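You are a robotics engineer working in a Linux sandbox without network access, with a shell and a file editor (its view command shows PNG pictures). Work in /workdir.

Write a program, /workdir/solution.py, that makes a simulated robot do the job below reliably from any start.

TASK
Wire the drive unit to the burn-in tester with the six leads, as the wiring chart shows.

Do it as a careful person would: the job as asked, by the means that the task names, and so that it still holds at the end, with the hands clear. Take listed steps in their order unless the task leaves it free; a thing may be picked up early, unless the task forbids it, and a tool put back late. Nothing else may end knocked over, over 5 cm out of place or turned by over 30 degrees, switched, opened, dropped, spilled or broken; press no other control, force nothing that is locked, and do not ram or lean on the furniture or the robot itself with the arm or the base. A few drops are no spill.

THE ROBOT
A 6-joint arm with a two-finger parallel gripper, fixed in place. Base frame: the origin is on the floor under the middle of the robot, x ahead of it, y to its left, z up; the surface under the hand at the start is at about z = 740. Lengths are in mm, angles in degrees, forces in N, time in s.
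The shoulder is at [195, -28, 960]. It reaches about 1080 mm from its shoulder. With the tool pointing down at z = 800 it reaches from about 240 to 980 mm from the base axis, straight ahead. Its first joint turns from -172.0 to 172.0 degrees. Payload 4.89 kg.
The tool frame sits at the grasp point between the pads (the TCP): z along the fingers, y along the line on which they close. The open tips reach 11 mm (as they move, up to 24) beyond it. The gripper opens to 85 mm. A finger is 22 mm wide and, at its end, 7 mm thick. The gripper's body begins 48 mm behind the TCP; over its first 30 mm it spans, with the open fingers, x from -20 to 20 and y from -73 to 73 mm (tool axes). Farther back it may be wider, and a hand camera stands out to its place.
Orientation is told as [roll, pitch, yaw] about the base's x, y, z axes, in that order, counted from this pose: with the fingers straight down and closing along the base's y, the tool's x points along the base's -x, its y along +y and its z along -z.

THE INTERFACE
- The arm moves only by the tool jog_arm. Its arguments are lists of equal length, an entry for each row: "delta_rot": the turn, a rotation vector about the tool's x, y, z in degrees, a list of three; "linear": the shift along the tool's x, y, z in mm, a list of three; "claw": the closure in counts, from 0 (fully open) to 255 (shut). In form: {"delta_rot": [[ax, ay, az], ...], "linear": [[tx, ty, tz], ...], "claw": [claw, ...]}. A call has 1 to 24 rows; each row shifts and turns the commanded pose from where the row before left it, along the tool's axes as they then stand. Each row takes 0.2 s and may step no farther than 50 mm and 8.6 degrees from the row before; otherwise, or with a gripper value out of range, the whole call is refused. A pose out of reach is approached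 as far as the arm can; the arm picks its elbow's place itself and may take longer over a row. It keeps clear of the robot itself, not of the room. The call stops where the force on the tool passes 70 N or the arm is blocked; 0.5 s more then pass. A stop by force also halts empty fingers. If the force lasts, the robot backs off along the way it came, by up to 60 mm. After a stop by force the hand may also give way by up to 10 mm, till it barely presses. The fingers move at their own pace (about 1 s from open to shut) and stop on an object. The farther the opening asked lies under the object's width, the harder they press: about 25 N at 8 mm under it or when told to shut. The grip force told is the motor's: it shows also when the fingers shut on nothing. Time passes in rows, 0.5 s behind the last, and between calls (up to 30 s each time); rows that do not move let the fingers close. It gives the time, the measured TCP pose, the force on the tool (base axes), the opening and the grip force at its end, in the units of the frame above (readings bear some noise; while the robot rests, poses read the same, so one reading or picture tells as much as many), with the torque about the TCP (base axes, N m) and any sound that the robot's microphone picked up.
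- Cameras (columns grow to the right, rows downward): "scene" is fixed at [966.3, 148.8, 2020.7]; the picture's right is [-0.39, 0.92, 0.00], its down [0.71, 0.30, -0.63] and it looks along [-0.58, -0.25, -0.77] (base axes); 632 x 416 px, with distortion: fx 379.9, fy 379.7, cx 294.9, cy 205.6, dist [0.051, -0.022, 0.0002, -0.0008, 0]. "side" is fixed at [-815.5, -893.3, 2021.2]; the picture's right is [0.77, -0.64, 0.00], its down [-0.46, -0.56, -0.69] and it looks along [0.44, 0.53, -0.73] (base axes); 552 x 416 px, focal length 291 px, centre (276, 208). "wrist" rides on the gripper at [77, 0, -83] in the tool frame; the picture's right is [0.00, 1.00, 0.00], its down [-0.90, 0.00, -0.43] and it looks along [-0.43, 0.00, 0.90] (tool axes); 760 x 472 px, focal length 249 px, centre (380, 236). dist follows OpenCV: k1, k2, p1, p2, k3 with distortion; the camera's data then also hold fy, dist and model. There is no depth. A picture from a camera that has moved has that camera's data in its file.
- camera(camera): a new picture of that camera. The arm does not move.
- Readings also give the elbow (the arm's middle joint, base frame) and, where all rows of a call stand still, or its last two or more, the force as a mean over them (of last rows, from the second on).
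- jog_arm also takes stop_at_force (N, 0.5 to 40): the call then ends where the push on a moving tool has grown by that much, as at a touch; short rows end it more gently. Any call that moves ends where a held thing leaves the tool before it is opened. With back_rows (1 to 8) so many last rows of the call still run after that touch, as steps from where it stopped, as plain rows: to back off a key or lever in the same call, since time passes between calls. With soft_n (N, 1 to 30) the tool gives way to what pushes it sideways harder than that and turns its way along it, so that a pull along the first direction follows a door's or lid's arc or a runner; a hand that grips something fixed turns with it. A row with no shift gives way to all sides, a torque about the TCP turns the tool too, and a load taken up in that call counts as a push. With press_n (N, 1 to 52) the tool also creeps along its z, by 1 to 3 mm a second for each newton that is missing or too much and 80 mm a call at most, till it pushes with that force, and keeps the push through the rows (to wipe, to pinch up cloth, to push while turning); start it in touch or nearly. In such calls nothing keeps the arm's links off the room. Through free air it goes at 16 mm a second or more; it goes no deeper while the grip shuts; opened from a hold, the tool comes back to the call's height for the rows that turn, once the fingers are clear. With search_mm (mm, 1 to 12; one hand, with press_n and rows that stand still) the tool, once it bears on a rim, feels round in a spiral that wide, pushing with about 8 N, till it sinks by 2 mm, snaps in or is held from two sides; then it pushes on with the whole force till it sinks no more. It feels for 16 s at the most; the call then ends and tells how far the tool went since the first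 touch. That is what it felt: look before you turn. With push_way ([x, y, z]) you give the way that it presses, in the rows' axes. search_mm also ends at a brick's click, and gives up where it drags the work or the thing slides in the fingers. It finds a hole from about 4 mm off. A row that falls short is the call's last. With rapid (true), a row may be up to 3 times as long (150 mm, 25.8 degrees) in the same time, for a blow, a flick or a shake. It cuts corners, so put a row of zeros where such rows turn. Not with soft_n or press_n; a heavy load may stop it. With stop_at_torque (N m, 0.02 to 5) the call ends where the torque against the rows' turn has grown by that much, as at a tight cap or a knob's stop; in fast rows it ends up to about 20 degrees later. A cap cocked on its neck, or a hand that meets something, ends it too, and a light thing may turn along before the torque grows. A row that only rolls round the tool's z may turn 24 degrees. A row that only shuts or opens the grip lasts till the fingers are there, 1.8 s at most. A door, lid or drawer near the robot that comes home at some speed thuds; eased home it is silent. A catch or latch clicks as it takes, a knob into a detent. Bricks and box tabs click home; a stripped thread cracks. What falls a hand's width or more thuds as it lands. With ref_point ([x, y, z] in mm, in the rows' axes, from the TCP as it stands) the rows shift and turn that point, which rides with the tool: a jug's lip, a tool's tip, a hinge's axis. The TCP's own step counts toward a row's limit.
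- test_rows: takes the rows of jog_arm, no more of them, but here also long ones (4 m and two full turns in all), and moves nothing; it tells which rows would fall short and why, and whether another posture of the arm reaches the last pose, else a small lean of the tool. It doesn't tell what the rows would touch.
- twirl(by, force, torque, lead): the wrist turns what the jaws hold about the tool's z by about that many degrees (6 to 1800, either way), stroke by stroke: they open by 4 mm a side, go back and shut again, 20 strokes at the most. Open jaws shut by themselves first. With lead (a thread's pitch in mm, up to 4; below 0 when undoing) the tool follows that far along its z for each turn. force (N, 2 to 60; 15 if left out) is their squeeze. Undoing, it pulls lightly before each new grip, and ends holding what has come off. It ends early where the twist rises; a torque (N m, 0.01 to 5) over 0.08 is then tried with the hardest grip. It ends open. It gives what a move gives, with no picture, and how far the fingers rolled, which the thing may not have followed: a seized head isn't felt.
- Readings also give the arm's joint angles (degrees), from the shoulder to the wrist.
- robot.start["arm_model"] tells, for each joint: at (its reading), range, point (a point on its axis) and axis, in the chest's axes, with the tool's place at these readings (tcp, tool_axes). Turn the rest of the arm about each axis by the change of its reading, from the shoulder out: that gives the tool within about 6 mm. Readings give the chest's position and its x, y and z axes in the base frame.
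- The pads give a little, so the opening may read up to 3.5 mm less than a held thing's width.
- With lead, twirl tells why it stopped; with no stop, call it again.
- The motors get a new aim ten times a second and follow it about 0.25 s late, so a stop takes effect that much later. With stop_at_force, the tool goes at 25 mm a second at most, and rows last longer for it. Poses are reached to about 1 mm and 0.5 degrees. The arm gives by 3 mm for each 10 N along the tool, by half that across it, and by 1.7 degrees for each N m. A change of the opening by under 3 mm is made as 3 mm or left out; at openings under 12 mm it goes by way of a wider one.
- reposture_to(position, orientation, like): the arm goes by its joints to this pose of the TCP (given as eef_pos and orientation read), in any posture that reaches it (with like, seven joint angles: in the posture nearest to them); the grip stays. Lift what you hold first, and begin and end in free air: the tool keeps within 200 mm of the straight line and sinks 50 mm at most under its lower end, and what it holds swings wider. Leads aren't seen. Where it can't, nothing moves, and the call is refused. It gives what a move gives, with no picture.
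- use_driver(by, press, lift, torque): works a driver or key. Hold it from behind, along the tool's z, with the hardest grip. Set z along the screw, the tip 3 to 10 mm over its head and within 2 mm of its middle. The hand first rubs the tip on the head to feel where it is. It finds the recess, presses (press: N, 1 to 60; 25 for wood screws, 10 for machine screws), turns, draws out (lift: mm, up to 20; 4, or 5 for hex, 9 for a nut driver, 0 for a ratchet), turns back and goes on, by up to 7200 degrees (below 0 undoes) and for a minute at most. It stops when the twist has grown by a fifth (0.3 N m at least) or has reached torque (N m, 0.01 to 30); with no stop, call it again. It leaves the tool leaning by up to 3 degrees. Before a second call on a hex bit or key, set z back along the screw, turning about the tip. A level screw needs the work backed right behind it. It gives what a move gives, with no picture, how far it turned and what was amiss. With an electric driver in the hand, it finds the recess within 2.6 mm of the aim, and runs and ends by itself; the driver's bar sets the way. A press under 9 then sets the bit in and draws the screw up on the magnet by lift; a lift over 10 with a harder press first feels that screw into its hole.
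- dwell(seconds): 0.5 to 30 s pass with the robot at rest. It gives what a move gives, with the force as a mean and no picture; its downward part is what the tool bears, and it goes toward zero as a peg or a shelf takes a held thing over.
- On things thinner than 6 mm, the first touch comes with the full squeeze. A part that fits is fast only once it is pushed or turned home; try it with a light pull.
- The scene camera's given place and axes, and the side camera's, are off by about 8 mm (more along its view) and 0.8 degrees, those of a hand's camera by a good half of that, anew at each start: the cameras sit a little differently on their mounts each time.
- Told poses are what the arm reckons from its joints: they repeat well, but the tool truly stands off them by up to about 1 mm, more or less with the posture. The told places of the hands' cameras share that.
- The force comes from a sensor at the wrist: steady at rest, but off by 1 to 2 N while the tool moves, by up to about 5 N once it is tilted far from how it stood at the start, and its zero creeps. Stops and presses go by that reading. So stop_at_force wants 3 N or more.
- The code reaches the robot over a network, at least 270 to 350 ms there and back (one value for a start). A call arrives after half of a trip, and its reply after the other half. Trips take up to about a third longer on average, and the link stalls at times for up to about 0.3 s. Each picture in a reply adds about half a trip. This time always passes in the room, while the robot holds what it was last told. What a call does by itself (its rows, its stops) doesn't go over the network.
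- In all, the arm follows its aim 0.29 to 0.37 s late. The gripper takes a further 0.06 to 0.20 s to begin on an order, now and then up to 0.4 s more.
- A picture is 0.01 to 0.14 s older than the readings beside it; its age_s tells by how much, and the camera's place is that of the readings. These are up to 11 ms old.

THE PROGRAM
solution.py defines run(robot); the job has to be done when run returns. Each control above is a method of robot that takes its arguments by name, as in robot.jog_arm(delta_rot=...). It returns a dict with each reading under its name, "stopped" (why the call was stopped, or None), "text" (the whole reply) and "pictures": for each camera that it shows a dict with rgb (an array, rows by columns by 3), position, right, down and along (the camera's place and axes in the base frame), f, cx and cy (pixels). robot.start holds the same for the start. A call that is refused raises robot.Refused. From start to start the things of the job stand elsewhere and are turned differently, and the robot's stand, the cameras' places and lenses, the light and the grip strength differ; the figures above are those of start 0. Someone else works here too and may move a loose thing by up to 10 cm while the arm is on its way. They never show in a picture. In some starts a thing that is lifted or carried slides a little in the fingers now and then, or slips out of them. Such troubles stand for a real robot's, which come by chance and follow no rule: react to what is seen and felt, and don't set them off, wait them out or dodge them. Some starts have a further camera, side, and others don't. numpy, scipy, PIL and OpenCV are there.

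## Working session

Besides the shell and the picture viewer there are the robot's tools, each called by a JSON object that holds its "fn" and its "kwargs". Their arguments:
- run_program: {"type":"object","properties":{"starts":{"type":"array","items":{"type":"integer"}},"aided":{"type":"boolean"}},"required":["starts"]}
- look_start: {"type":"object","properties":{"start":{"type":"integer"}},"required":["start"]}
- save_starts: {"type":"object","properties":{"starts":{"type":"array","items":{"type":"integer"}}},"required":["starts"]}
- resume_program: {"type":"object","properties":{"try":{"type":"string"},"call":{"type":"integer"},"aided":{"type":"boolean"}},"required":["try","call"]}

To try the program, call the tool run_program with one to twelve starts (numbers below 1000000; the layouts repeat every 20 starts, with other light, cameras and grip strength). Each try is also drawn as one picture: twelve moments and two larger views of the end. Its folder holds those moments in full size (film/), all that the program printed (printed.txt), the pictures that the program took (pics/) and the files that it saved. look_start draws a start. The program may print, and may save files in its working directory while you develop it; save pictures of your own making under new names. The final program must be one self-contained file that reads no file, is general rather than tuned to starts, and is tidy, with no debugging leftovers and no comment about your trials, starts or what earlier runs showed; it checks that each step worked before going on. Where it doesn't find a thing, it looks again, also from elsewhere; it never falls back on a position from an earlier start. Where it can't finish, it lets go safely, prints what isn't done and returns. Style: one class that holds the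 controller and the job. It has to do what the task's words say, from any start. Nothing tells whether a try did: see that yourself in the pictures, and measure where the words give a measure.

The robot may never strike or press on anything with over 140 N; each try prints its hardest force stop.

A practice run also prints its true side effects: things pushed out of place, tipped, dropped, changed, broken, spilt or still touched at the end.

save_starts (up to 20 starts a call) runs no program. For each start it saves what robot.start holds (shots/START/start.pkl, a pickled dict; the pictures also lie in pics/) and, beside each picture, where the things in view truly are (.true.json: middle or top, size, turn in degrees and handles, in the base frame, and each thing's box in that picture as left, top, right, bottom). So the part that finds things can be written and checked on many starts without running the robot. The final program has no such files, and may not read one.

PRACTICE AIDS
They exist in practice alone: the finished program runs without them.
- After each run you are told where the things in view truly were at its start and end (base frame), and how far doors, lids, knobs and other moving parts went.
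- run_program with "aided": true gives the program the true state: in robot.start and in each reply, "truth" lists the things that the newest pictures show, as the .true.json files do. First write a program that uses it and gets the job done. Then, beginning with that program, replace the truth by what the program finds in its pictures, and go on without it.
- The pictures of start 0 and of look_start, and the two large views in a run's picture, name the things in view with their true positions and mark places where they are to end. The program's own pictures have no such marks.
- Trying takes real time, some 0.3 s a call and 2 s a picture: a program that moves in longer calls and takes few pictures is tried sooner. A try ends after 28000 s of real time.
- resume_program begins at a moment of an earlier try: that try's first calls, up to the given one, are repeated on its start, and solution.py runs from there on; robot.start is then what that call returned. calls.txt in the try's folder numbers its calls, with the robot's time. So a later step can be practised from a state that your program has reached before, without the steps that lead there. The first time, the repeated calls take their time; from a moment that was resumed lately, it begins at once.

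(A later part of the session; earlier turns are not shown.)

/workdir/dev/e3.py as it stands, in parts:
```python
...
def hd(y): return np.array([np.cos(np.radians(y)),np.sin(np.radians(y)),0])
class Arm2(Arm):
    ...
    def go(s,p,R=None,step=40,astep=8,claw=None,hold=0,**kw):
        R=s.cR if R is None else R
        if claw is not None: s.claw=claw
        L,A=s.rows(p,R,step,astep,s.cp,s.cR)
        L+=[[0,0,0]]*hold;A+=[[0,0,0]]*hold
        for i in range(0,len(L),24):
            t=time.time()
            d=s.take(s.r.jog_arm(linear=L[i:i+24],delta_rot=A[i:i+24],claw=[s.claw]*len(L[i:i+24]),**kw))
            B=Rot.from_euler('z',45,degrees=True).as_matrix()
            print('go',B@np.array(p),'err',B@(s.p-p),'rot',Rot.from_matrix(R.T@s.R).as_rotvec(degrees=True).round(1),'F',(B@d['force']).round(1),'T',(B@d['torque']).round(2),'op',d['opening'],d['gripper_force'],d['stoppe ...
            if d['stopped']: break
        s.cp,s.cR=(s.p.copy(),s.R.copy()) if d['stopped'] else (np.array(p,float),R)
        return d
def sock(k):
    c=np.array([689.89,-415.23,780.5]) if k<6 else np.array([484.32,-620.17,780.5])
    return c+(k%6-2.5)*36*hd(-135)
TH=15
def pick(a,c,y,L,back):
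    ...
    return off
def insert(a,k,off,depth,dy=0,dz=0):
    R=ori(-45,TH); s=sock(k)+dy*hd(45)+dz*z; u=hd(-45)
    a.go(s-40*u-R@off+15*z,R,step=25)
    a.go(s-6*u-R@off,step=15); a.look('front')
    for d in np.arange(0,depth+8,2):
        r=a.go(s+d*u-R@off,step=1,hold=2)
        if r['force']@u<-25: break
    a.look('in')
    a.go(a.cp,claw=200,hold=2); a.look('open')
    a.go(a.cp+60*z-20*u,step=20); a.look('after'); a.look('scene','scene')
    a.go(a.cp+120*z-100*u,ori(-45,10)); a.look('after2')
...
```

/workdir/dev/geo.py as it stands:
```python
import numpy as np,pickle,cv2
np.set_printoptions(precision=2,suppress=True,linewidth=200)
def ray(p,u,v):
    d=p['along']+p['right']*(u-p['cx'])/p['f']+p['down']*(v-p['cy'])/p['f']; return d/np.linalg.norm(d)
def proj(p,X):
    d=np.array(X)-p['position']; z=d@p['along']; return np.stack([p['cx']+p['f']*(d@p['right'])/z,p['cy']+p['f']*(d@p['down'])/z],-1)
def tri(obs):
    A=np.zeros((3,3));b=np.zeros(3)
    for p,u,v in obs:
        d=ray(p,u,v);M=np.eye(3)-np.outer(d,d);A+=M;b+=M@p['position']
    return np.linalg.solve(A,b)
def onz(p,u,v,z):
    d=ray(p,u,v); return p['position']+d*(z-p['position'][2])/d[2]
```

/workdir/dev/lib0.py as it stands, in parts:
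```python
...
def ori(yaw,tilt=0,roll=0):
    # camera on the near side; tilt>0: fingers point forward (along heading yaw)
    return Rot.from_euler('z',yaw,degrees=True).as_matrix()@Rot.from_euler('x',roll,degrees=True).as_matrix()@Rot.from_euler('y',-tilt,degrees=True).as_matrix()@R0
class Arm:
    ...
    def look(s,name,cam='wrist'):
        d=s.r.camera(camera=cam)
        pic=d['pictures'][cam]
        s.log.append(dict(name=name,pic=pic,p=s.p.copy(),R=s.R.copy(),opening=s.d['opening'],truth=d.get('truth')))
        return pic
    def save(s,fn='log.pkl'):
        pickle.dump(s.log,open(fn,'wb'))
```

View /workdir/pics/a.png

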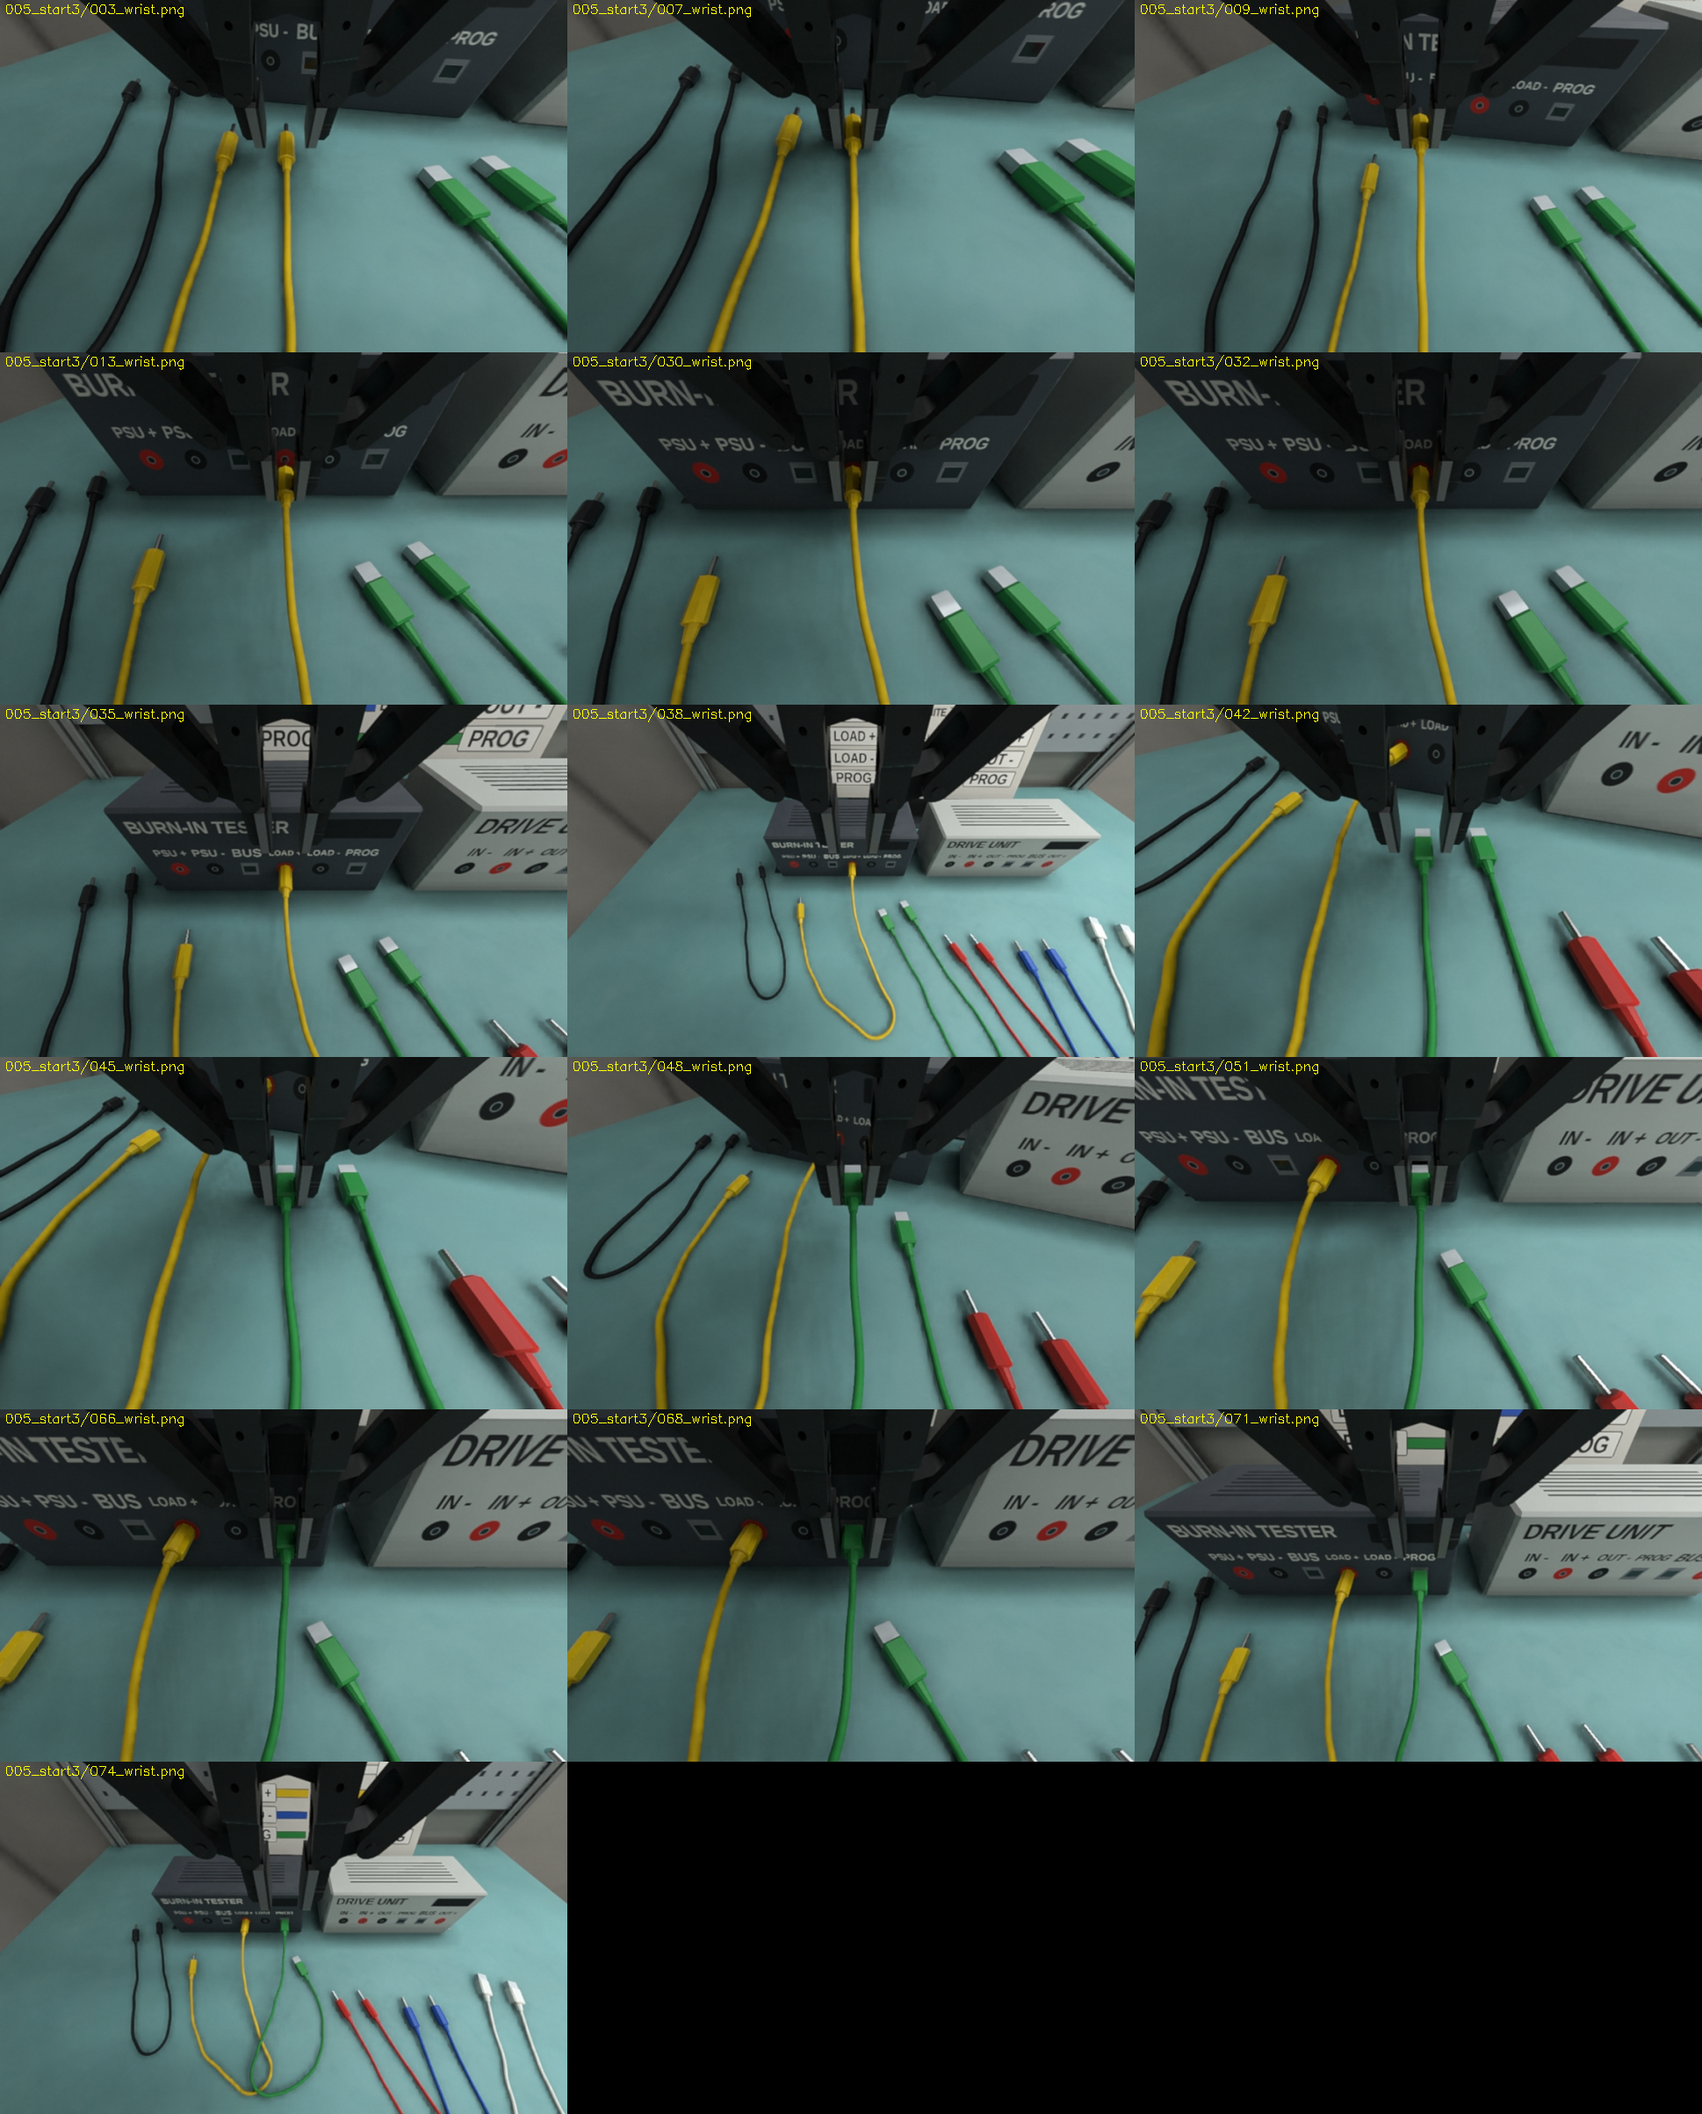

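```bash
cd /workdir; python3 - <<'E'
import sys;sys.path.insert(0,'dev')
from geo import *
from scipy.spatial.transform import Rotation as Rot
L=pickle.load(open('runs/005_start3/log.pkl','rb'))
B=Rot.from_euler('z',45,degrees=True).as_matrix()
al=np.array([-.4305,0,.9026]);al/=np.linalg.norm(al)
M=np.array([[0,1,0],np.cross(al,[0,1,0]),al]).T
for l in L:
    p=l['pic']
    if l['name']=='scene':continue
    Rc=np.array([p['right'],p['down'],p['along']]).T@M.T
    pc=p['position']-Rc@np.array([76.8,0,-83.1])
    print(l['name'].ljust(7),B@l['p'],B@pc,Rot.from_matrix(l['R']@np.diag([-1,1,-1])).as_euler('xyz',degrees=True),Rot.from_matrix(Rc@np.diag([-1,1,-1])).as_euler('xyz',degrees=True))
E
grep -c . runs/005_start3/calls.txt; python3 - <<'E'
import cv2,numpy as np
f=['007','009','013','030','045','048','051','066']
ims=[cv2.resize(np.clip(cv2.imread(f'/workdir/runs/005_start3/pics/{k}_wrist.png')[::-1,::-1][95:215,330:440]*1.6,0,255).astype('u1'),None,fx=4,fy=4,interpolation=cv2.INTER_CUBIC) for k in f]
cv2.imwrite('/workdir/pics/a.png',np.vstack([np.hstack(ims[:4]),np.hstack(ims[4:])]))
E
```

```text
pre     [699.26 221.96 781.8 ] [699.53 220.95 781.63] [  0.2 -15.  -35.1] [  0.14 -15.01 -35.14]
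grip    [699.33 221.89 766.9 ] [699.62 220.97 766.94] [  0.2 -15.  -35.1] [  0.12 -15.02 -35.14]
lift    [699.12 221.82 816.3 ] [699.67 220.95 816.53] [  0.2 -15.  -35.1] [  0.12 -15.01 -35.12]
front   [737.94 176.49 801.4 ] [738.19 175.73 801.64] [  0.2 -15.  -44.9] [  0.23 -15.02 -44.89]
in      [758.3  176.78 801.1 ] [758.59 176.15 801.06] [  0.1 -14.1 -45. ] [  0.12 -14.13 -44.97]
open    [758.23 176.85 801.1 ] [758.6  176.15 800.99] [  0.1 -14.2 -45. ] [  0.13 -14.15 -44.98]
after   [745.29 176.78 860.6 ] [745.15 176.07 860.16] [  0.3 -14.8 -45. ] [  0.26 -14.85 -45.02]
after2  [645.38 176.28 980.2 ] [645.82 175.54 980.05] [  0.2 -10.2 -44.9] [  0.13 -10.04 -44.96]
pre     [670.55 115.33 780.9 ] [670.93 114.42 780.3 ] [  0.2 -15.1 -23.8] [  0.18 -15.12 -23.85]
grip    [670.62 114.83 766.6 ] [670.99 114.18 766.55] [  0.  -15.1 -23.8] [ -0.01 -15.09 -23.84]
lift    [670.13 115.33 815.7 ] [670.61 114.38 815.48] [  0.1 -15.1 -23.8] [  0.11 -15.1  -23.87]
front   [741.76 105.08 800.7 ] [741.82 103.92 800.88] [ -0.2 -14.9 -44.7] [ -0.17 -14.98 -44.78]
in      [758.37 104.86 801.7 ] [758.92 103.99 801.54] [ -0.2 -14.3 -44.8] [ -0.2  -14.23 -44.84]
open    [758.3  104.79 801.7 ] [758.79 103.92 801.56] [ -0.2 -14.3 -44.8] [ -0.2  -14.31 -44.84]
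after   [745.29 104.51 859.9 ] [745.52 103.75 859.97] [ -0.1 -14.8 -44.9] [ -0.12 -14.8  -44.89]
after2  [644.6  104.23 980.4 ] [645.12 103.96 980.06] [ -0.1 -10.1 -44.9] [ -0.11  -9.98 -44.89]
60
```

View /workdir/pics/a.png

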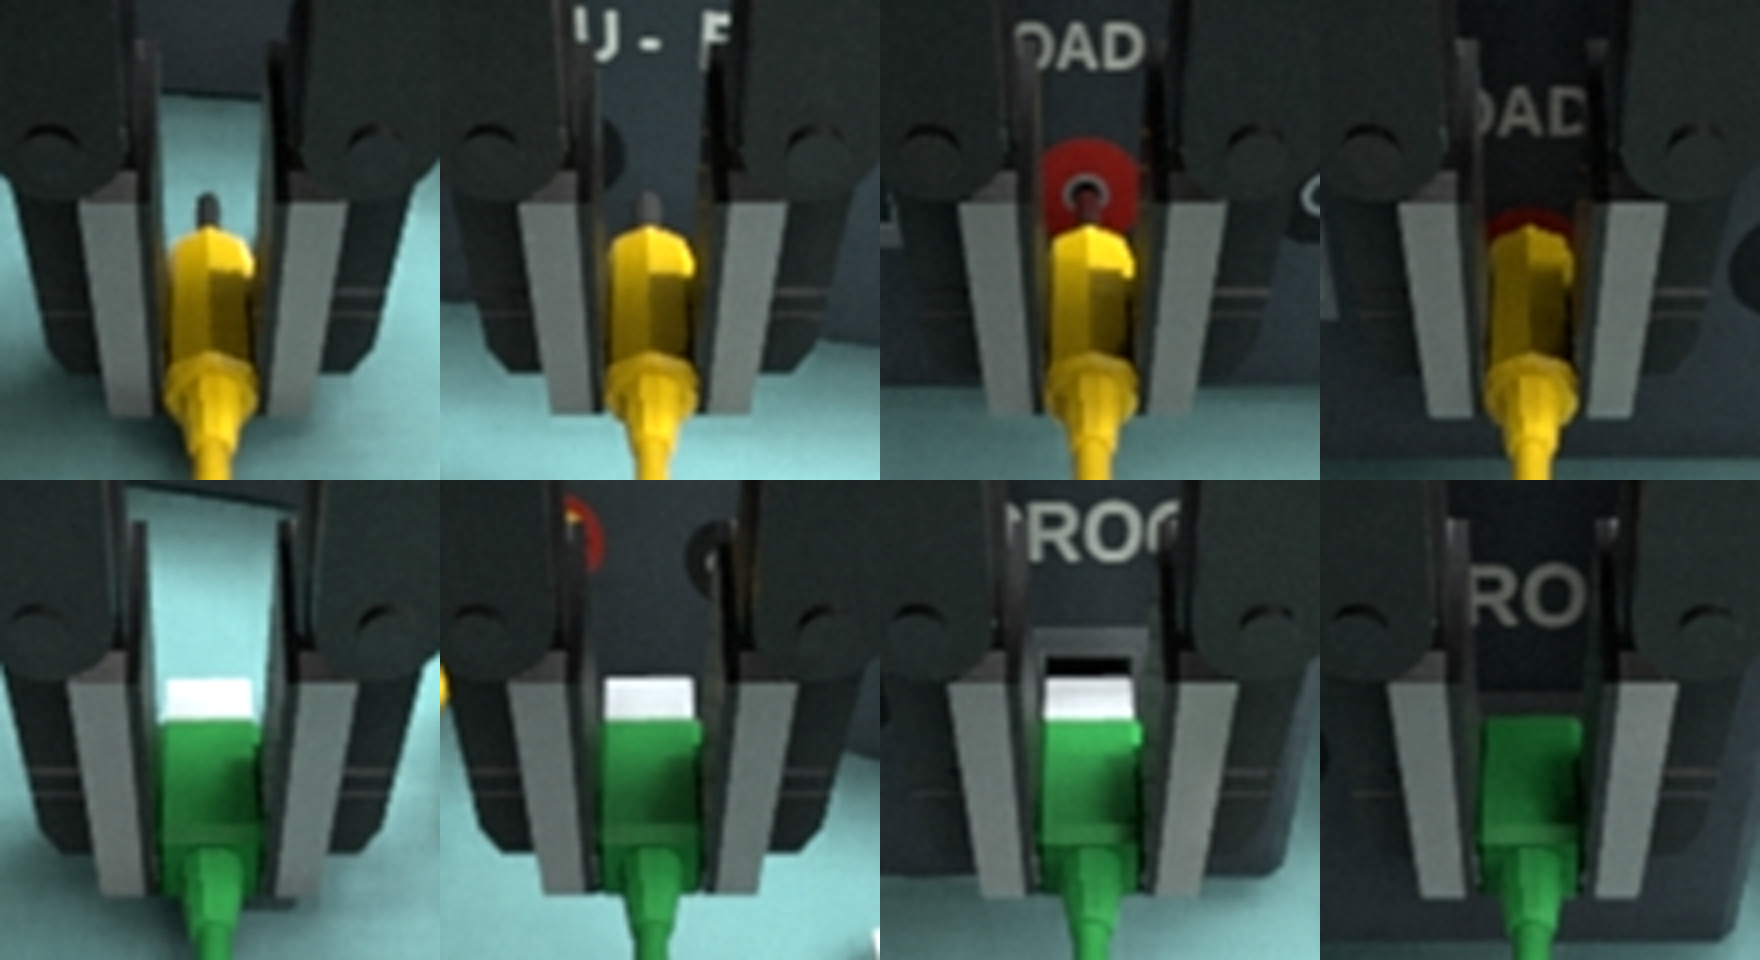

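```bash
cd /workdir; python3 - <<'E'
s=open('dev/e3.py').read()
s=s[:s.index('def insert')]
s=s.replace("print('go'","VERB and print('go'")
s+='''
VERB=False
def probe(a,k,off,depth,offs):
    R=ori(-45,TH); u=hd(-45); B=Rot.from_euler('z',45,degrees=True).as_matrix()
    s0=sock(k)-1.5*u
    a.go(s0-40*u-R@off+15*z,R,step=25)
    for dy,dz in offs:
        s=s0+dy*hd(45)+dz*z
        a.go(s-6*u-R@off,step=15)
        r=a.go(s+5*u-R@off,step=3,hold=2)
        print(k,dy,dz,'tip',(B@(a.p+a.R@off-s0)).round(1),'F',(B@r['force']).round(1),r['stopped'],[x for x in r if x not in KEYS]);
        a.look('probe')
        a.go(s-8*u-R@off,step=4)
    s=s0
    a.go(s-6*u-R@off,step=15)
    r=a.go(s+25*u-R@off,step=2,stop_at_force=20)
    print(r['text'])
    print('tip',(B@(a.p+a.R@off-s0)).round(1))
    r=a.go(a.cp,hold=3);print('tip',(B@(a.p+a.R@off-s0)).round(1),(B@r['force']).round(1))
    for i in range(5):
        r=a.go(a.cp-1.5*u,hold=2);print('pull',(B@(a.p+a.R@off-s0)).round(1),(B@r['force']).round(1),[(x,r[x]) for x in r if x not in KEYS])
    r=a.go(s+22*u-R@off,step=2,hold=2);print('tip',(B@(a.p+a.R@off-s0)).round(1),(B@r['force']).round(1),[(x,r[x]) for x in r if x not in KEYS])
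    a.go(a.cp-5*u,step=2)
    a.go(a.cp,claw=200,hold=2)
    a.go(a.cp+60*z-20*u,step=20)
def run(robot):
    global KEYS
    a=Arm2(robot); KEYS=set(robot.start)|{"joints allow a turn about the tool's z of"}
    O=[(1.5,0),(2.5,0),(3.5,0),(-1.5,0),(-2.5,0),(-3.5,0),(0,1.5),(0,2.5),(0,3.5),(0,-1.5),(0,-2.5),(0,-3.5)]
    off=pick(a,[664,-347],-35,44,32); probe(a,3,off,16,O)
    off=pick(a,[568.5,-399],-24,38,27); probe(a,5,off,12,O)
    a.save()
'''
open('dev/e4.py','w').write(s)
E
cat dev/lib0.py dev/e4.py > solution.py
```

```text
(no output)
```

{"fn": "run_program", "kwargs": {"starts": [3]}}

```text
start 3: the program ran to its end; ended at 198 s after 138 calls; force stops 0; side effects: none; picture: runs/006_start3/film.png
truly, at the start (base frame, mm): red test lead middle [323.0, -399.0, 743.0]; red test plug middle [464.0, -439.0, 746.0], turned -111.0 degrees; red test plug middle [434.0, -468.0, 746.0], turned -113.0 degrees; black test lead middle [699.0, -236.0, 742.0]; black test plug middle [836.0, -264.0, 746.0], turned -111.0 degrees; black test plug middle [820.0, -305.0, 746.0], turned -111.0 degrees; white test lead middle [231.0, -522.0, 742.0]; white test plug middle [313.0, -634.0, 745.0], turned -153.0 degrees; white test plug middle [274.0, -654.0, 745.0], turned -153.0 degrees; yellow test lead middle [564.0, -250.0, 742.0]; yellow test plug middle [689.0, -311.0, 746.0], turned -125.0 degrees; yellow test plug middle [664.0, -347.0, 746.0], turned -125.0 degrees; blue test lead middle [265.0, -427.0, 743.0]; blue test plug middle [382.0, -503.0, 746.0], turned -130.0 degrees; blue test plug middle [353.0, -537.0, 746.0], turned -131.0 degrees; green test lead middle [434.0, -367.0, 742.0]
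truly, at the end (base frame, mm): red test lead middle [323.0, -399.0, 743.0]; red test plug middle [464.0, -439.0, 746.0], turned -111.0 degrees; red test plug middle [434.0, -468.0, 746.0], turned -113.0 degrees; black test lead middle [699.0, -236.0, 742.0]; black test plug middle [836.0, -264.0, 746.0], turned -111.0 degrees; black test plug middle [820.0, -305.0, 746.0], turned -111.0 degrees; white test lead middle [231.0, -522.0, 742.0]; white test plug middle [313.0, -634.0, 745.0], turned -153.0 degrees; white test plug middle [274.0, -654.0, 745.0], turned -153.0 degrees; yellow test lead middle [560.0, -312.0, 751.0]; yellow test plug middle [692.0, -309.0, 746.0], turned -116.0 degrees; yellow test plug middle [672.0, -422.0, 780.0], turned -135.0 degrees; blue test lead middle [265.0, -427.0, 743.0]; blue test plug middle [382.0, -503.0, 746.0], turned -130.0 degrees; blue test plug middle [353.0, -537.0, 746.0], turned -131.0 degrees; green test lead middle [507.0, -359.0, 753.0]
along as the tool got
tip [15.8  0.8 -1.5]
tip [15.7  0.8 -1.5] [-0.6  0.1 -3.1]
pull [15.7  0.9 -1.4] [ 2.3  1.  -3.8] [('mean force', [2.29, -1.14, -3.53])]
pull [15.7  0.8 -1.5] [ 5.9  1.5 -4. ] [('mean force', [5.12, -3.0, -4.06])]
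pull [14.   0.8 -1.1] [ 7.9  0.6 -3.9] [('mean force', [6.18, -5.0, -3.92])]
pull [12.3  0.8 -1.3] [ 8.1  2.4 -4. ] [('mean force', [7.2, -4.15, -3.79])]
pull [ 8.6  0.7 -1.3] [ 1.   0.3 -2. ] [('mean force', [1.94, -1.2, -2.19])]
tip [15.8  0.8 -1.2] [-19.1   0.8  -1. ] [('mean force', [-12.67, 13.94, -1.07])]
5 1.5 0 tip [-0.4  1.1  1.2] F [-19.9   0.1   3.4] None ['mean force']
5 2.5 0 tip [ 3.2  0.9 -0.3] F [-6.6 -2.5 -1.8] None ['mean force']
5 3.5 0 tip [-0.4  3.1  1.3] F [-19.9  -0.1   4. ] None ['mean force']
5 -1.5 0 tip [-0.6 -2.2  1. ] F [-22.5  -0.6   2.7] None ['mean force']
5 -2.5 0 tip [-0.6 -2.7  0.7] F [-22.6  -0.7   2.4] None ['mean force']
5 -3.5 0 tip [-0.3 -3.5  1.2] F [-23.5   1.1   4.7] None ['mean force']
5 0 1.5 tip [-0.6 -0.5  2.3] F [-26.2  -1.8   4.7] None ['mean force']
5 0 2.5 tip [-0.4 -0.5  3.1] F [-25.9   0.7   3.5] None ['mean force']
5 0 3.5 tip [-0.5 -0.2  3.9] F [-26.1   0.6   3.4] None ['mean force']
5 0 -1.5 tip [ 6.   0.5 -0.6] F [-8.1  2.   1.4] None ['mean force']
5 0 -2.5 tip [ 6.2  0.5 -0.6] F [-8.6  2.1  3.5] None ['mean force']
5 0 -3.5 tip [ 6.9  0.6 -0.5] F [-10.2   1.7   5.9] None ['mean force']
time_s: 179.7
eef_pos: [610.8, -462.9, 802.3]
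orientation: [0.0, -14.7, -44.8]
force: [-1.0, 1.3, -2.1]
torque: [0.04, 0.07, -0.05]
opening: 14.1
gripper_force: 41.9
joint angles: [-51.3, 39.5, 0.0, 95.5, 149.6, 88.4, -6.3]
elbow: [233.9, -206.9, 1288.0]
joints allow a turn about the tool's z of: [180.0, -160.0]
chest position: [0.0, 0.0, 960.2]
chest axes: [[1.0, 0.0, 0.0], [0.0, 1.0, 0.0], [0.0, 0.0, 1.0]]
heard: snap
stopped in row 12: the force on the tool changed by as much as was asked; the commanded pose now lies on the row's line, as far along as the tool got
tip [11.8  0.5 -0.5]
tip [11.8  0.5 -0.4] [-4.2  1.8 -4. ]
pull [11.8  0.5 -0.4] [ 2.4  2.8 -5. ] [('mean force', [3.41, 0.68, -5.0])]
pull [11.7  0.5 -0.4] [ 6.7  1.6 -5.4] [('mean force', [5.69, -3.49, -5.52])]
pull [10.2  0.5  0.1] [ 8.3  2.4 -6.1] [('mean force', [7.56, -4.42, -5.95])]
pull [ 8.9  0.6 -0.3] [ 8.5  2.3 -6.5] [('mean force', [7.79, -4.42, -6.39])]
pull [ 5.1  0.5 -0.4] [ 2.4  2.7 -5.5] [('mean force', [4.13, -0.35, -5.52])]
tip [11.7  0.4 -0.5] [-33.2   1.9   3.2] [('mean force', [-21.79, 24.78, 3.29])]
```

```bash
cd /workdir; grep -v -e '^chest' -e '^elbow' -e '^joint' runs/006_start3/printed.txt
```

```text
3 1.5 0 tip [ 4.   0.9 -1.1] F [-3.5 -1.5 -1.2] None ['mean force']
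3 2.5 0 tip [ 4.1  1.1 -1.4] F [-5.2 -3.4 -1.3] None ['mean force']
3 3.5 0 tip [-0.3  3.8 -0.7] F [-20.4  -1.3   3.9] None ['mean force']
3 -1.5 0 tip [ 4.5  0.4 -1.6] F [-5.9  3.8 -0.9] None ['mean force']
3 -2.5 0 tip [ 4.3  0.4 -1.5] F [-6.2  4.5 -1.1] None ['mean force']
3 -3.5 0 tip [-0.4 -2.7 -0.1] F [-22.3  -1.6   5.3] None ['mean force']
3 0 1.5 tip [ 4.6  1.  -1.3] F [-5.7  0.4 -3.1] None ['mean force']
3 0 2.5 tip [-0.   0.4  2.5] F [-22.7  -1.9   4.5] None ['mean force']
3 0 3.5 tip [-0.4  0.3  3.4] F [-26.9  -0.1   4.9] None ['mean force']
3 0 -1.5 tip [ 8.4  0.5 -1.3] F [-2.8  0.6  0.7] None ['mean force']
3 0 -2.5 tip [ 8.5  0.8 -1.1] F [-2.7  0.7  2.6] None ['mean force']
3 0 -3.5 tip [ 0.   0.6 -4.2] F [-29.5  -0.6   6.4] None ['mean force']
time_s: 81.9
eef_pos: [661.4, -411.0, 800.4]
orientation: [0.1, -14.4, -45.1]
force: [-1.4, 1.7, -0.9]
torque: [-0.01, 0.06, -0.03]
opening: 11.5
gripper_force: 41.8
heard: snap
stopped in row 14: the force on the tool changed by as much as was asked; the commanded pose now lies on the row's line, as far along as the tool got
tip [15.8  0.8 -1.5]
tip [15.7  0.8 -1.5] [-0.6  0.1 -3.1]
pull [15.7  0.9 -1.4] [ 2.3  1.  -3.8] [('mean force', [2.29, -1.14, -3.53])]
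pull [15.7  0.8 -1.5] [ 5.9  1.5 -4. ] [('mean force', [5.12, -3.0, -4.06])]
pull [14.   0.8 -1.1] [ 7.9  0.6 -3.9] [('mean force', [6.18, -5.0, -3.92])]
pull [12.3  0.8 -1.3] [ 8.1  2.4 -4. ] [('mean force', [7.2, -4.15, -3.79])]
pull [ 8.6  0.7 -1.3] [ 1.   0.3 -2. ] [('mean force', [1.94, -1.2, -2.19])]
tip [15.8  0.8 -1.2] [-19.1   0.8  -1. ] [('mean force', [-12.67, 13.94, -1.07])]
5 1.5 0 tip [-0.4  1.1  1.2] F [-19.9   0.1   3.4] None ['mean force']
5 2.5 0 tip [ 3.2  0.9 -0.3] F [-6.6 -2.5 -1.8] None ['mean force']
5 3.5 0 tip [-0.4  3.1  1.3] F [-19.9  -0.1   4. ] None ['mean force']
5 -1.5 0 tip [-0.6 -2.2  1. ] F [-22.5  -0.6   2.7] None ['mean force']
5 -2.5 0 tip [-0.6 -2.7  0.7] F [-22.6  -0.7   2.4] None ['mean force']
5 -3.5 0 tip [-0.3 -3.5  1.2] F [-23.5   1.1   4.7] None ['mean force']
5 0 1.5 tip [-0.6 -0.5  2.3] F [-26.2  -1.8   4.7] None ['mean force']
5 0 2.5 tip [-0.4 -0.5  3.1] F [-25.9   0.7   3.5] None ['mean force']
5 0 3.5 tip [-0.5 -0.2  3.9] F [-26.1   0.6   3.4] None ['mean force']
5 0 -1.5 tip [ 6.   0.5 -0.6] F [-8.1  2.   1.4] None ['mean force']
5 0 -2.5 tip [ 6.2  0.5 -0.6] F [-8.6  2.1  3.5] None ['mean force']
5 0 -3.5 tip [ 6.9  0.6 -0.5] F [-10.2   1.7   5.9] None ['mean force']
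time_s: 179.7
eef_pos: [610.8, -462.9, 802.3]
orientation: [0.0, -14.7, -44.8]
force: [-1.0, 1.3, -2.1]
torque: [0.04, 0.07, -0.05]
opening: 14.1
gripper_force: 41.9
heard: snap
stopped in row 12: the force on the tool changed by as much as was asked; the commanded pose now lies on the row's line, as far along as the tool got
tip [11.8  0.5 -0.5]
tip [11.8  0.5 -0.4] [-4.2  1.8 -4. ]
pull [11.8  0.5 -0.4] [ 2.4  2.8 -5. ] [('mean force', [3.41, 0.68, -5.0])]
pull [11.7  0.5 -0.4] [ 6.7  1.6 -5.4] [('mean force', [5.69, -3.49, -5.52])]
pull [10.2  0.5  0.1] [ 8.3  2.4 -6.1] [('mean force', [7.56, -4.42, -5.95])]
pull [ 8.9  0.6 -0.3] [ 8.5  2.3 -6.5] [('mean force', [7.79, -4.42, -6.39])]
pull [ 5.1  0.5 -0.4] [ 2.4  2.7 -5.5] [('mean force', [4.13, -0.35, -5.52])]
tip [11.7  0.4 -0.5] [-33.2   1.9   3.2] [('mean force', [-21.79, 24.78, 3.29])]
```

```bash
cd /workdir; cat > dev/job.py <<'E'
import itertools
from types import SimpleNamespace

import cv2
import numpy as np
from scipy.optimize import least_squares, linear_sum_assignment
from scipy.spatial.transform import Rotation

UP = np.array([0.0, 0.0, 1.0])
TOOL_DOWN = np.diag([-1.0, 1.0, -1.0])
BENCH_Z = 740.0
BENCH_RGB = np.array([0.42, 0.62, 0.60], np.float32)
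SOCKET_Z = BENCH_Z + 40.0
PITCH = 36.0
CLEAR_ROWS = 250


class Wiring:
    def __init__(self, robot):
        self.robot = robot
        self.claw = 0
        self.eye = np.zeros(6)
        self.sightings = []
        self.units = []
        self.read(robot.start)
        self.aim, self.aim_rot = self.pos, self.rot

    # ------------------------------------------------------------ geometry
    @staticmethod
    def way(heading):
        return np.array([np.cos(np.radians(heading)), np.sin(np.radians(heading)), 0.0])

    @staticmethod
    def attitude(heading, tilt=0.0, roll=0.0):
        return Rotation.from_euler("ZXY", [heading, roll, -tilt], degrees=True).as_matrix() @ TOOL_DOWN

    def spot(self, ahead, left, z):
        return ahead * self.way(self.heading) + left * self.way(self.heading + 90) + z * UP

    def panel_point(self, unit, right, up=0.0, out=0.0):
        x, y, heading, z = unit
        right, up, out = (np.asarray(a, float)[..., None] for a in (right, up, out))
        return np.array([x, y, z]) + right * self.way(heading - 90) + up * UP - out * self.way(heading)

    # ------------------------------------------------------------ motion
    def read(self, reply):
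        self.reply = reply
        self.pos = np.array(reply["eef_pos"], float)
        self.rot = Rotation.from_euler("xyz", reply["orientation"], degrees=True).as_matrix() @ TOOL_DOWN
        self.force = np.array(reply.get("mean force", reply["force"]), float)
        self.opening = reply["opening"]

    def move(self, *legs, step=45.0, rest=0, **options):
        pos, rot = self.aim, self.aim_rot
        rows = []
        for goal, goal_rot in legs:
            goal_rot = rot if goal_rot is None else goal_rot
            turn = Rotation.from_matrix(rot.T @ goal_rot).as_rotvec(degrees=True)
            count = int(np.ceil(max(np.linalg.norm(goal - pos) / step, np.linalg.norm(turn) / 8.4, 1)))
            shift = (goal - pos) / count
            for _ in range(count):
                linear = rot.T @ shift
                pos, rot = pos + shift, rot @ Rotation.from_rotvec(turn / count, degrees=True).as_matrix()
                rows.append((linear.tolist(), (turn / count).tolist(), pos, rot))
        rows += [([0, 0, 0], [0, 0, 0], pos, rot)] * rest
        while rows:
            batch, rows = rows[:24], rows[24:]
            self.read(self.robot.jog_arm(linear=[r[0] for r in batch], delta_rot=[r[1] for r in batch],
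                                         claw=[self.claw] * len(batch), **options))
            self.aim, self.aim_rot = batch[-1][2:]
            if self.reply["stopped"] or np.linalg.norm(self.pos - self.aim) > 15:
                self.aim, self.aim_rot = self.pos, self.rot
                return False
        return True

    # ------------------------------------------------------------ pictures
    def look(self):
        return self.make_view(self.robot.camera(camera="wrist")["pictures"]["wrist"])

    def make_view(self, picture):
        rgb = picture["rgb"].astype(np.float32) / 255
        red, green, blue = cv2.split(cv2.blur(rgb, (5, 5)))
        teal = (green > 1.15 * red) & (green > 0.2) & (np.abs(blue - green) < 0.2 * green)
        if teal.mean() > 0.02:
            rgb *= BENCH_RGB / np.median(rgb[teal], axis=0)
        return SimpleNamespace(rgb=rgb, teal=teal, told=np.array(picture["position"], float), f=picture["f"],
                               axes=np.array([picture["right"], picture["down"], picture["along"]], float).T,
                               centre=np.array([picture["cx"], picture["cy"]]) - 0.5)

    def camera(self, view, eye=None):
        eye = self.eye if eye is None else eye
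        return view.told + view.axes @ eye[:3], view.axes @ cv2.Rodrigues(np.radians(eye[3:]))[0]

    def project(self, view, points, eye=None):
        place, axes = self.camera(view, eye)
        local = (points - place) @ axes
        return view.centre + view.f * local[..., :2] / np.maximum(local[..., 2:], 1.0)

    def rays(self, view, pixels):
        flat = (np.asarray(pixels, float) - view.centre) / view.f
        return np.concatenate([flat, np.ones_like(flat[..., :1])], -1) @ self.camera(view)[1].T

    def at_height(self, view, pixels, z):
        place, rays = self.camera(view)[0], self.rays(view, pixels)
        return place + rays * (z - place[2]) / np.minimum(rays[..., 2:], -1e-3)

    def sample(self, view, image, points):
        pixels = np.clip(self.project(view, points), -10, 2000).astype(np.float32)
        return cv2.remap(image, pixels[..., 0], pixels[..., 1], cv2.INTER_LINEAR)

    # ------------------------------------------------------------ bench and units
    def find_bench(self, views):
        corners = []
        for view in views:
            teal = cv2.morphologyEx(view.teal.astype(np.uint8), cv2.MORPH_OPEN, np.ones((7, 7)))
            outlines = cv2.findContours(teal, cv2.RETR_EXTERNAL, cv2.CHAIN_APPROX_NONE)[0]
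            if outlines:
                points = self.at_height(view, max(outlines, key=cv2.contourArea)[:, 0], BENCH_Z)[:, :2]
                corners.extend(points[np.linalg.norm(points, axis=1) < 1500])
        if len(corners) < 200:
            return False
        hull = cv2.convexHull(np.float32(corners))[:, 0].astype(float)
        headings = np.arange(-180, 180, 0.5)
        gaps = [(hull @ self.way(h)[:2]).min() for h in headings]
        self.heading, self.edge = headings[np.argmax(gaps)], max(gaps)
        return True

    def panel_image(self, view, unit, right, up):
        return self.sample(view, view.rgb, self.panel_point(unit, *np.meshgrid(right, up)))

    def symmetry(self, view, unit, right, reach):
        span = np.arange(-reach - 11, reach + 11.5, 0.5)
        patch = self.panel_image(view, unit, right + span, span)
        patch = cv2.GaussianBlur(patch, (0, 0), 1.0)[::2, ::2]
        disc = np.hypot(*np.mgrid[-11:12, -11:12]) <= 11.5
        windows = np.lib.stride_tricks.sliding_window_view(patch, (23, 23), (0, 1))[..., disc]
        windows = windows - windows.mean(-1, keepdims=True)
        return (windows * windows[..., ::-1]).mean((2, 3)) / ((windows ** 2).mean((2, 3)) + 1e-4)

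    def find_units(self, view):
        red, green, blue = cv2.split(view.rgb)
        mask = ((red > 1.6 * np.maximum(green, blue)) & (red > 0.15)).astype(np.uint8)
        _, _, stats, centres = cv2.connectedComponentsWithStats(mask)
        rings = []
        for (_, _, width, height, area), centre in zip(stats[1:], centres[1:]):
            point = self.at_height(view, centre, SOCKET_Z)
            size = 17 * view.f / ((point - view.told) @ view.axes[:, 2])
            if area > 10 and 0.6 * size < width < 1.6 * size and height < 1.6 * size:
                rings.append(point)
        found = []
        for a, b in itertools.permutations(rings, 2):
            gap = np.linalg.norm(b - a)
            steps = int(round(gap / PITCH))
            heading = np.degrees(np.arctan2(b[1] - a[1], b[0] - a[0])) + 90
            if 1 <= steps <= 5 and abs(gap - steps * PITCH) < 8 and self.way(heading) @ self.way(self.heading) > 0.7:
                for first in range(6 - steps):
                    middle = (a + b) / 2 + (2.5 - first - steps / 2) * PITCH * self.way(heading - 90)
                    unit = np.array([middle[0], middle[1], heading, SOCKET_Z])
                    scores = [self.symmetry(view, unit, (i - 2.5) * PITCH, 3).max() for i in range(6)]
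                    found.append((np.mean(scores), unit))
        units = []
        for score, unit in sorted(found, key=lambda f: -f[0]):
            if score > 0.65 and all(np.linalg.norm(unit[:2] - u[:2]) > 6 * PITCH for u in units):
                units.append(unit)
        if len(units) < 2:
            return False
        self.units = sorted(units[:2], key=lambda u: u[:2] @ self.way(self.heading - 90)[:2])
        return True

    def sight_sockets(self, view, reach=8):
        seen = 0
        for number, unit in enumerate(self.units):
            for index in range(6):
                right = (index - 2.5) * PITCH
                centre = self.panel_point(unit, right)
                column, row = self.project(view, centre)
                sight = centre - view.told
                if not (25 < column < 735 and 25 < row < CLEAR_ROWS + 10) or np.linalg.norm(sight) > 480 \
                        or sight @ self.way(unit[2]) < 0.45 * np.linalg.norm(sight):
                    continue
                score = self.symmetry(view, unit, right, reach)
                j, i = np.unravel_index(score.argmax(), score.shape)
                if score[j, i] < 0.7 or not (0 < i < 2 * reach and 0 < j < 2 * reach):
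                    continue
                di, dj = ((a - c) / (2 * (a - 2 * b + c)) for a, b, c in (score[j, i - 1:i + 2], score[j - 1:j + 2, i]))
                pixel = self.project(view, self.panel_point(unit, right + i + di - reach, j + dj - reach))
                self.sightings.append((view, number, right, pixel))
                seen += 1
        return seen

    def calibrate(self):
        def misfit(x):
            units = x[6:].reshape(2, 4)
            errors = [self.project(view, self.panel_point(units[number], right), x[:6]) - pixel
                      for view, number, right, pixel in self.sightings]
            return np.r_[np.concatenate(errors) / 0.7, x[:3] / 5, x[3:6] / 0.3, (units[:, 3] - SOCKET_Z) / 0.3]

        fit = least_squares(misfit, np.r_[self.eye, np.ravel(self.units)], loss="soft_l1")
        self.eye, self.units = fit.x[:6], list(fit.x[6:].reshape(2, 4))
        return np.median(np.abs(fit.fun))

    def survey(self):
        views = [self.make_view(self.robot.start["pictures"]["wrist"])]
        self.find_bench(views)
        for left in (0, 150, -150):
            self.move((self.spot(self.edge + 150, left, 1020), self.attitude(self.heading, 35)))
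            views.append(self.look())
            if self.find_units(views[-1]):
                break
        else:
            return False
        self.sight_sockets(views[-1])
        middle = (self.units[0] + self.units[1]) / 2
        self.move((self.panel_point(middle, 0, 200, 150), self.attitude(middle[2], 62)))
        self.chart_view = self.look()
        self.sight_sockets(self.chart_view)
        self.calibrate()
        self.label_views = [[], []]
        for number, right, up, out, turn, tilt in ((0, -40, 130, 50, -35, 25), (0, 0, 90, 50, 0, 50),
                                                   (1, 0, 90, 50, 0, 50), (1, 40, 130, 50, 35, 25)):
            unit = self.units[number]
            self.move((self.panel_point(unit, right, up, out), self.attitude(unit[2] + turn, tilt)))
            view = self.look()
            self.label_views[number].append(view)
            self.sight_sockets(view)
            self.calibrate()
        return True
E
cat > dev/e5.py <<'E'

import pickle
class Dev(Wiring):
    def __init__(s,r):
        s.log=[]; super().__init__(r)
    def make_view(s,pic):
        s.log.append(dict(pic=pic,p=s.pos,R=s.rot,opening=s.opening)); return super().make_view(pic)
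def run(robot):
    w=Dev(robot)
    try:
        ok=w.survey()
        m=(w.units[0]+w.units[1])/2
        w.move((w.panel_point(m,0,220,90),w.attitude(m[2],0)));w.look()
        print(ok,w.heading,round(w.edge),np.round(w.eye,2),np.round(w.units,1).tolist(),len(w.sightings),round(w.calibrate(),2))
    finally:
        pickle.dump(dict(log=w.log,eye=w.eye,units=w.units),open('log.pkl','wb'))
E
cat dev/job.py dev/e5.py > solution.py
python3 - <<'E'
import sys,pickle,numpy as np,time
sys.path.insert(0,'/workdir')
import solution as S
from types import SimpleNamespace as NS
for s in range(20):
    d=pickle.load(open(f'shots/{s}/start.pkl','rb'))
    w=S.Wiring(NS(start=d)); w.find_bench([w.make_view(d['pictures']['wrist'])]); print(s,w.heading,round(w.edge),end='; ')
L=pickle.load(open('runs/003_start3/log.pkl','rb'))
w.heading=-45
for i in (1,2):
    t=time.time();v=w.make_view(L[i]['pic']);print(w.find_units(v),w.units,w.sight_sockets(v),time.time()-t)
L=pickle.load(open('runs/004_start3/log.pkl','rb'))
for l in L[:6]:
    t=time.time();print(w.sight_sockets(w.make_view(l['pic'])),w.calibrate(),w.eye.round(2),np.round(w.units,1).tolist(),time.time()-t)
E
```

```text
0 -60.5 495; 1 -45.0 482; 2 -38.0 385; 3 -44.5 432; 4 -45.0 478; 5 -36.0 371; 6 -45.0 526; 7 -44.5 385; 8 -35.5 482; 9 -44.5 428; 10 -22.0 356; 11 -19.0 372; 12 -83.5 501; 13 -45.0 382; 14 -46.5 373; 15 -17.5 371; 16 -84.5 486; 17 -44.5 468; 18 -45.5 436; 19 -45.5 372; True [array([ 695.36137664, -418.47027335,  -44.92508557,  780.        ]), array([ 485.71697235, -628.54281652,  -45.01226534,  780.        ])] 10 0.09394502639770508
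True [array([ 694.60881388, -417.14965222,  -45.09076846,  780.        ]), array([ 484.47948918, -627.22579492,  -44.93448151,  780.        ])] 12 0.10094952583312988
12 0.08993310111260858 [-0.14 -3.01  1.4   0.18  0.07  0.07] [[687.9, -416.0, -45.1, 780.0], [482.4, -620.8, -45.1, 780.0]] 0.16263771057128906
6 0.10521897526292687 [-0.21 -3.4   1.48  0.12  0.2   0.12] [[688.7, -415.3, -45.1, 780.0], [483.2, -620.3, -45.0, 780.0]] 0.13572406768798828
9 0.10378720641258148 [-0.52 -3.51  1.5   0.08  0.18  0.09] [[688.5, -415.7, -45.1, 780.1], [483.0, -620.9, -45.0, 780.0]] 0.13787293434143066
9 0.09125517524101465 [-0.52 -3.5   1.5   0.09  0.18  0.09] [[688.4, -415.7, -45.1, 780.1], [483.0, -620.9, -45.1, 780.0]] 0.13108372688293457
6 0.09895136335848471 [-0.5  -3.52  1.5   0.09  0.18  0.09] [[688.4, -415.7, -45.1, 780.0], [483.0, -620.7, -45.1, 780.0]] 0.13252973556518555
6 0.10581774201957914 [-0.43 -3.55  1.46  0.09  0.18  0.1 ] [[688.5, -415.6, -45.1, 780.0], [483.0, -620.5, -45.1, 780.0]] 0.14023256301879883
```

```bash
cd /workdir; python3 - <<'E'
s=open('dev/job.py').read()
a=s.index('    def find_bench'); b=s.index('    def panel_image')
s=s[:a]+'''    def find_bench(self, view):
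        """Find the bench's front edge: the longest straight stretch of its outline that faces the robot."""
        teal = cv2.morphologyEx(view.teal.astype(np.uint8), cv2.MORPH_OPEN, np.ones((7, 7)))
        outlines = cv2.findContours(teal, cv2.RETR_EXTERNAL, cv2.CHAIN_APPROX_NONE)[0]
        if not outlines:
            return False
        pixels = max(outlines, key=cv2.contourArea)[:, 0]
        pixels = pixels[np.all((pixels > 3) & (pixels < np.array(teal.shape[::-1]) - 4), axis=1)]
        points = np.unique(np.round(self.at_height(view, pixels, BENCH_Z)[:, :2] / 5) * 5, axis=0)
        if len(points) < 50:
            return False
        edges = []
        for heading in np.arange(-180, 180, 1.0):
            ahead = points @ self.way(heading)[:2]
            if ahead.min() > 150:
                edges.append((np.sum(ahead < ahead.min() + 12), heading, ahead.min()))
        if not edges or max(edges)[0] < 30:
            return False
        _, self.heading, self.edge = max(edges)
        return True

'''+s[b:]
s=s.replace("self.find_bench(views)","self.find_bench(views[0])")
open('dev/job.py','w').write(s)
E
cat dev/job.py dev/e5.py > solution.py
python3 - <<'E'
import sys,pickle,numpy as np,time
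sys.path.insert(0,'/workdir')
import solution as S
from types import SimpleNamespace as NS
for s in range(20):
    d=pickle.load(open(f'shots/{s}/start.pkl','rb'))
    w=S.Wiring(NS(start=d)); w.find_bench(w.make_view(d['pictures']['wrist'])); print(s,w.heading,round(w.edge),end='; ')
E
```

```text
0 -45.0 474; 1 -45.0 481; 2 -45.0 382; 3 -45.0 431; 4 -45.0 477; 5 -45.0 364; 6 -45.0 523; 7 -45.0 382; 8 -45.0 470; 9 -45.0 424; 10 -45.0 325; 11 -45.0 329; 12 -45.0 332; 13 -46.0 375; 14 -45.0 371; 15 -45.0 325; 16 -45.0 375; 17 -44.0 466; 18 -46.0 432; 19 -45.0 371; 
```

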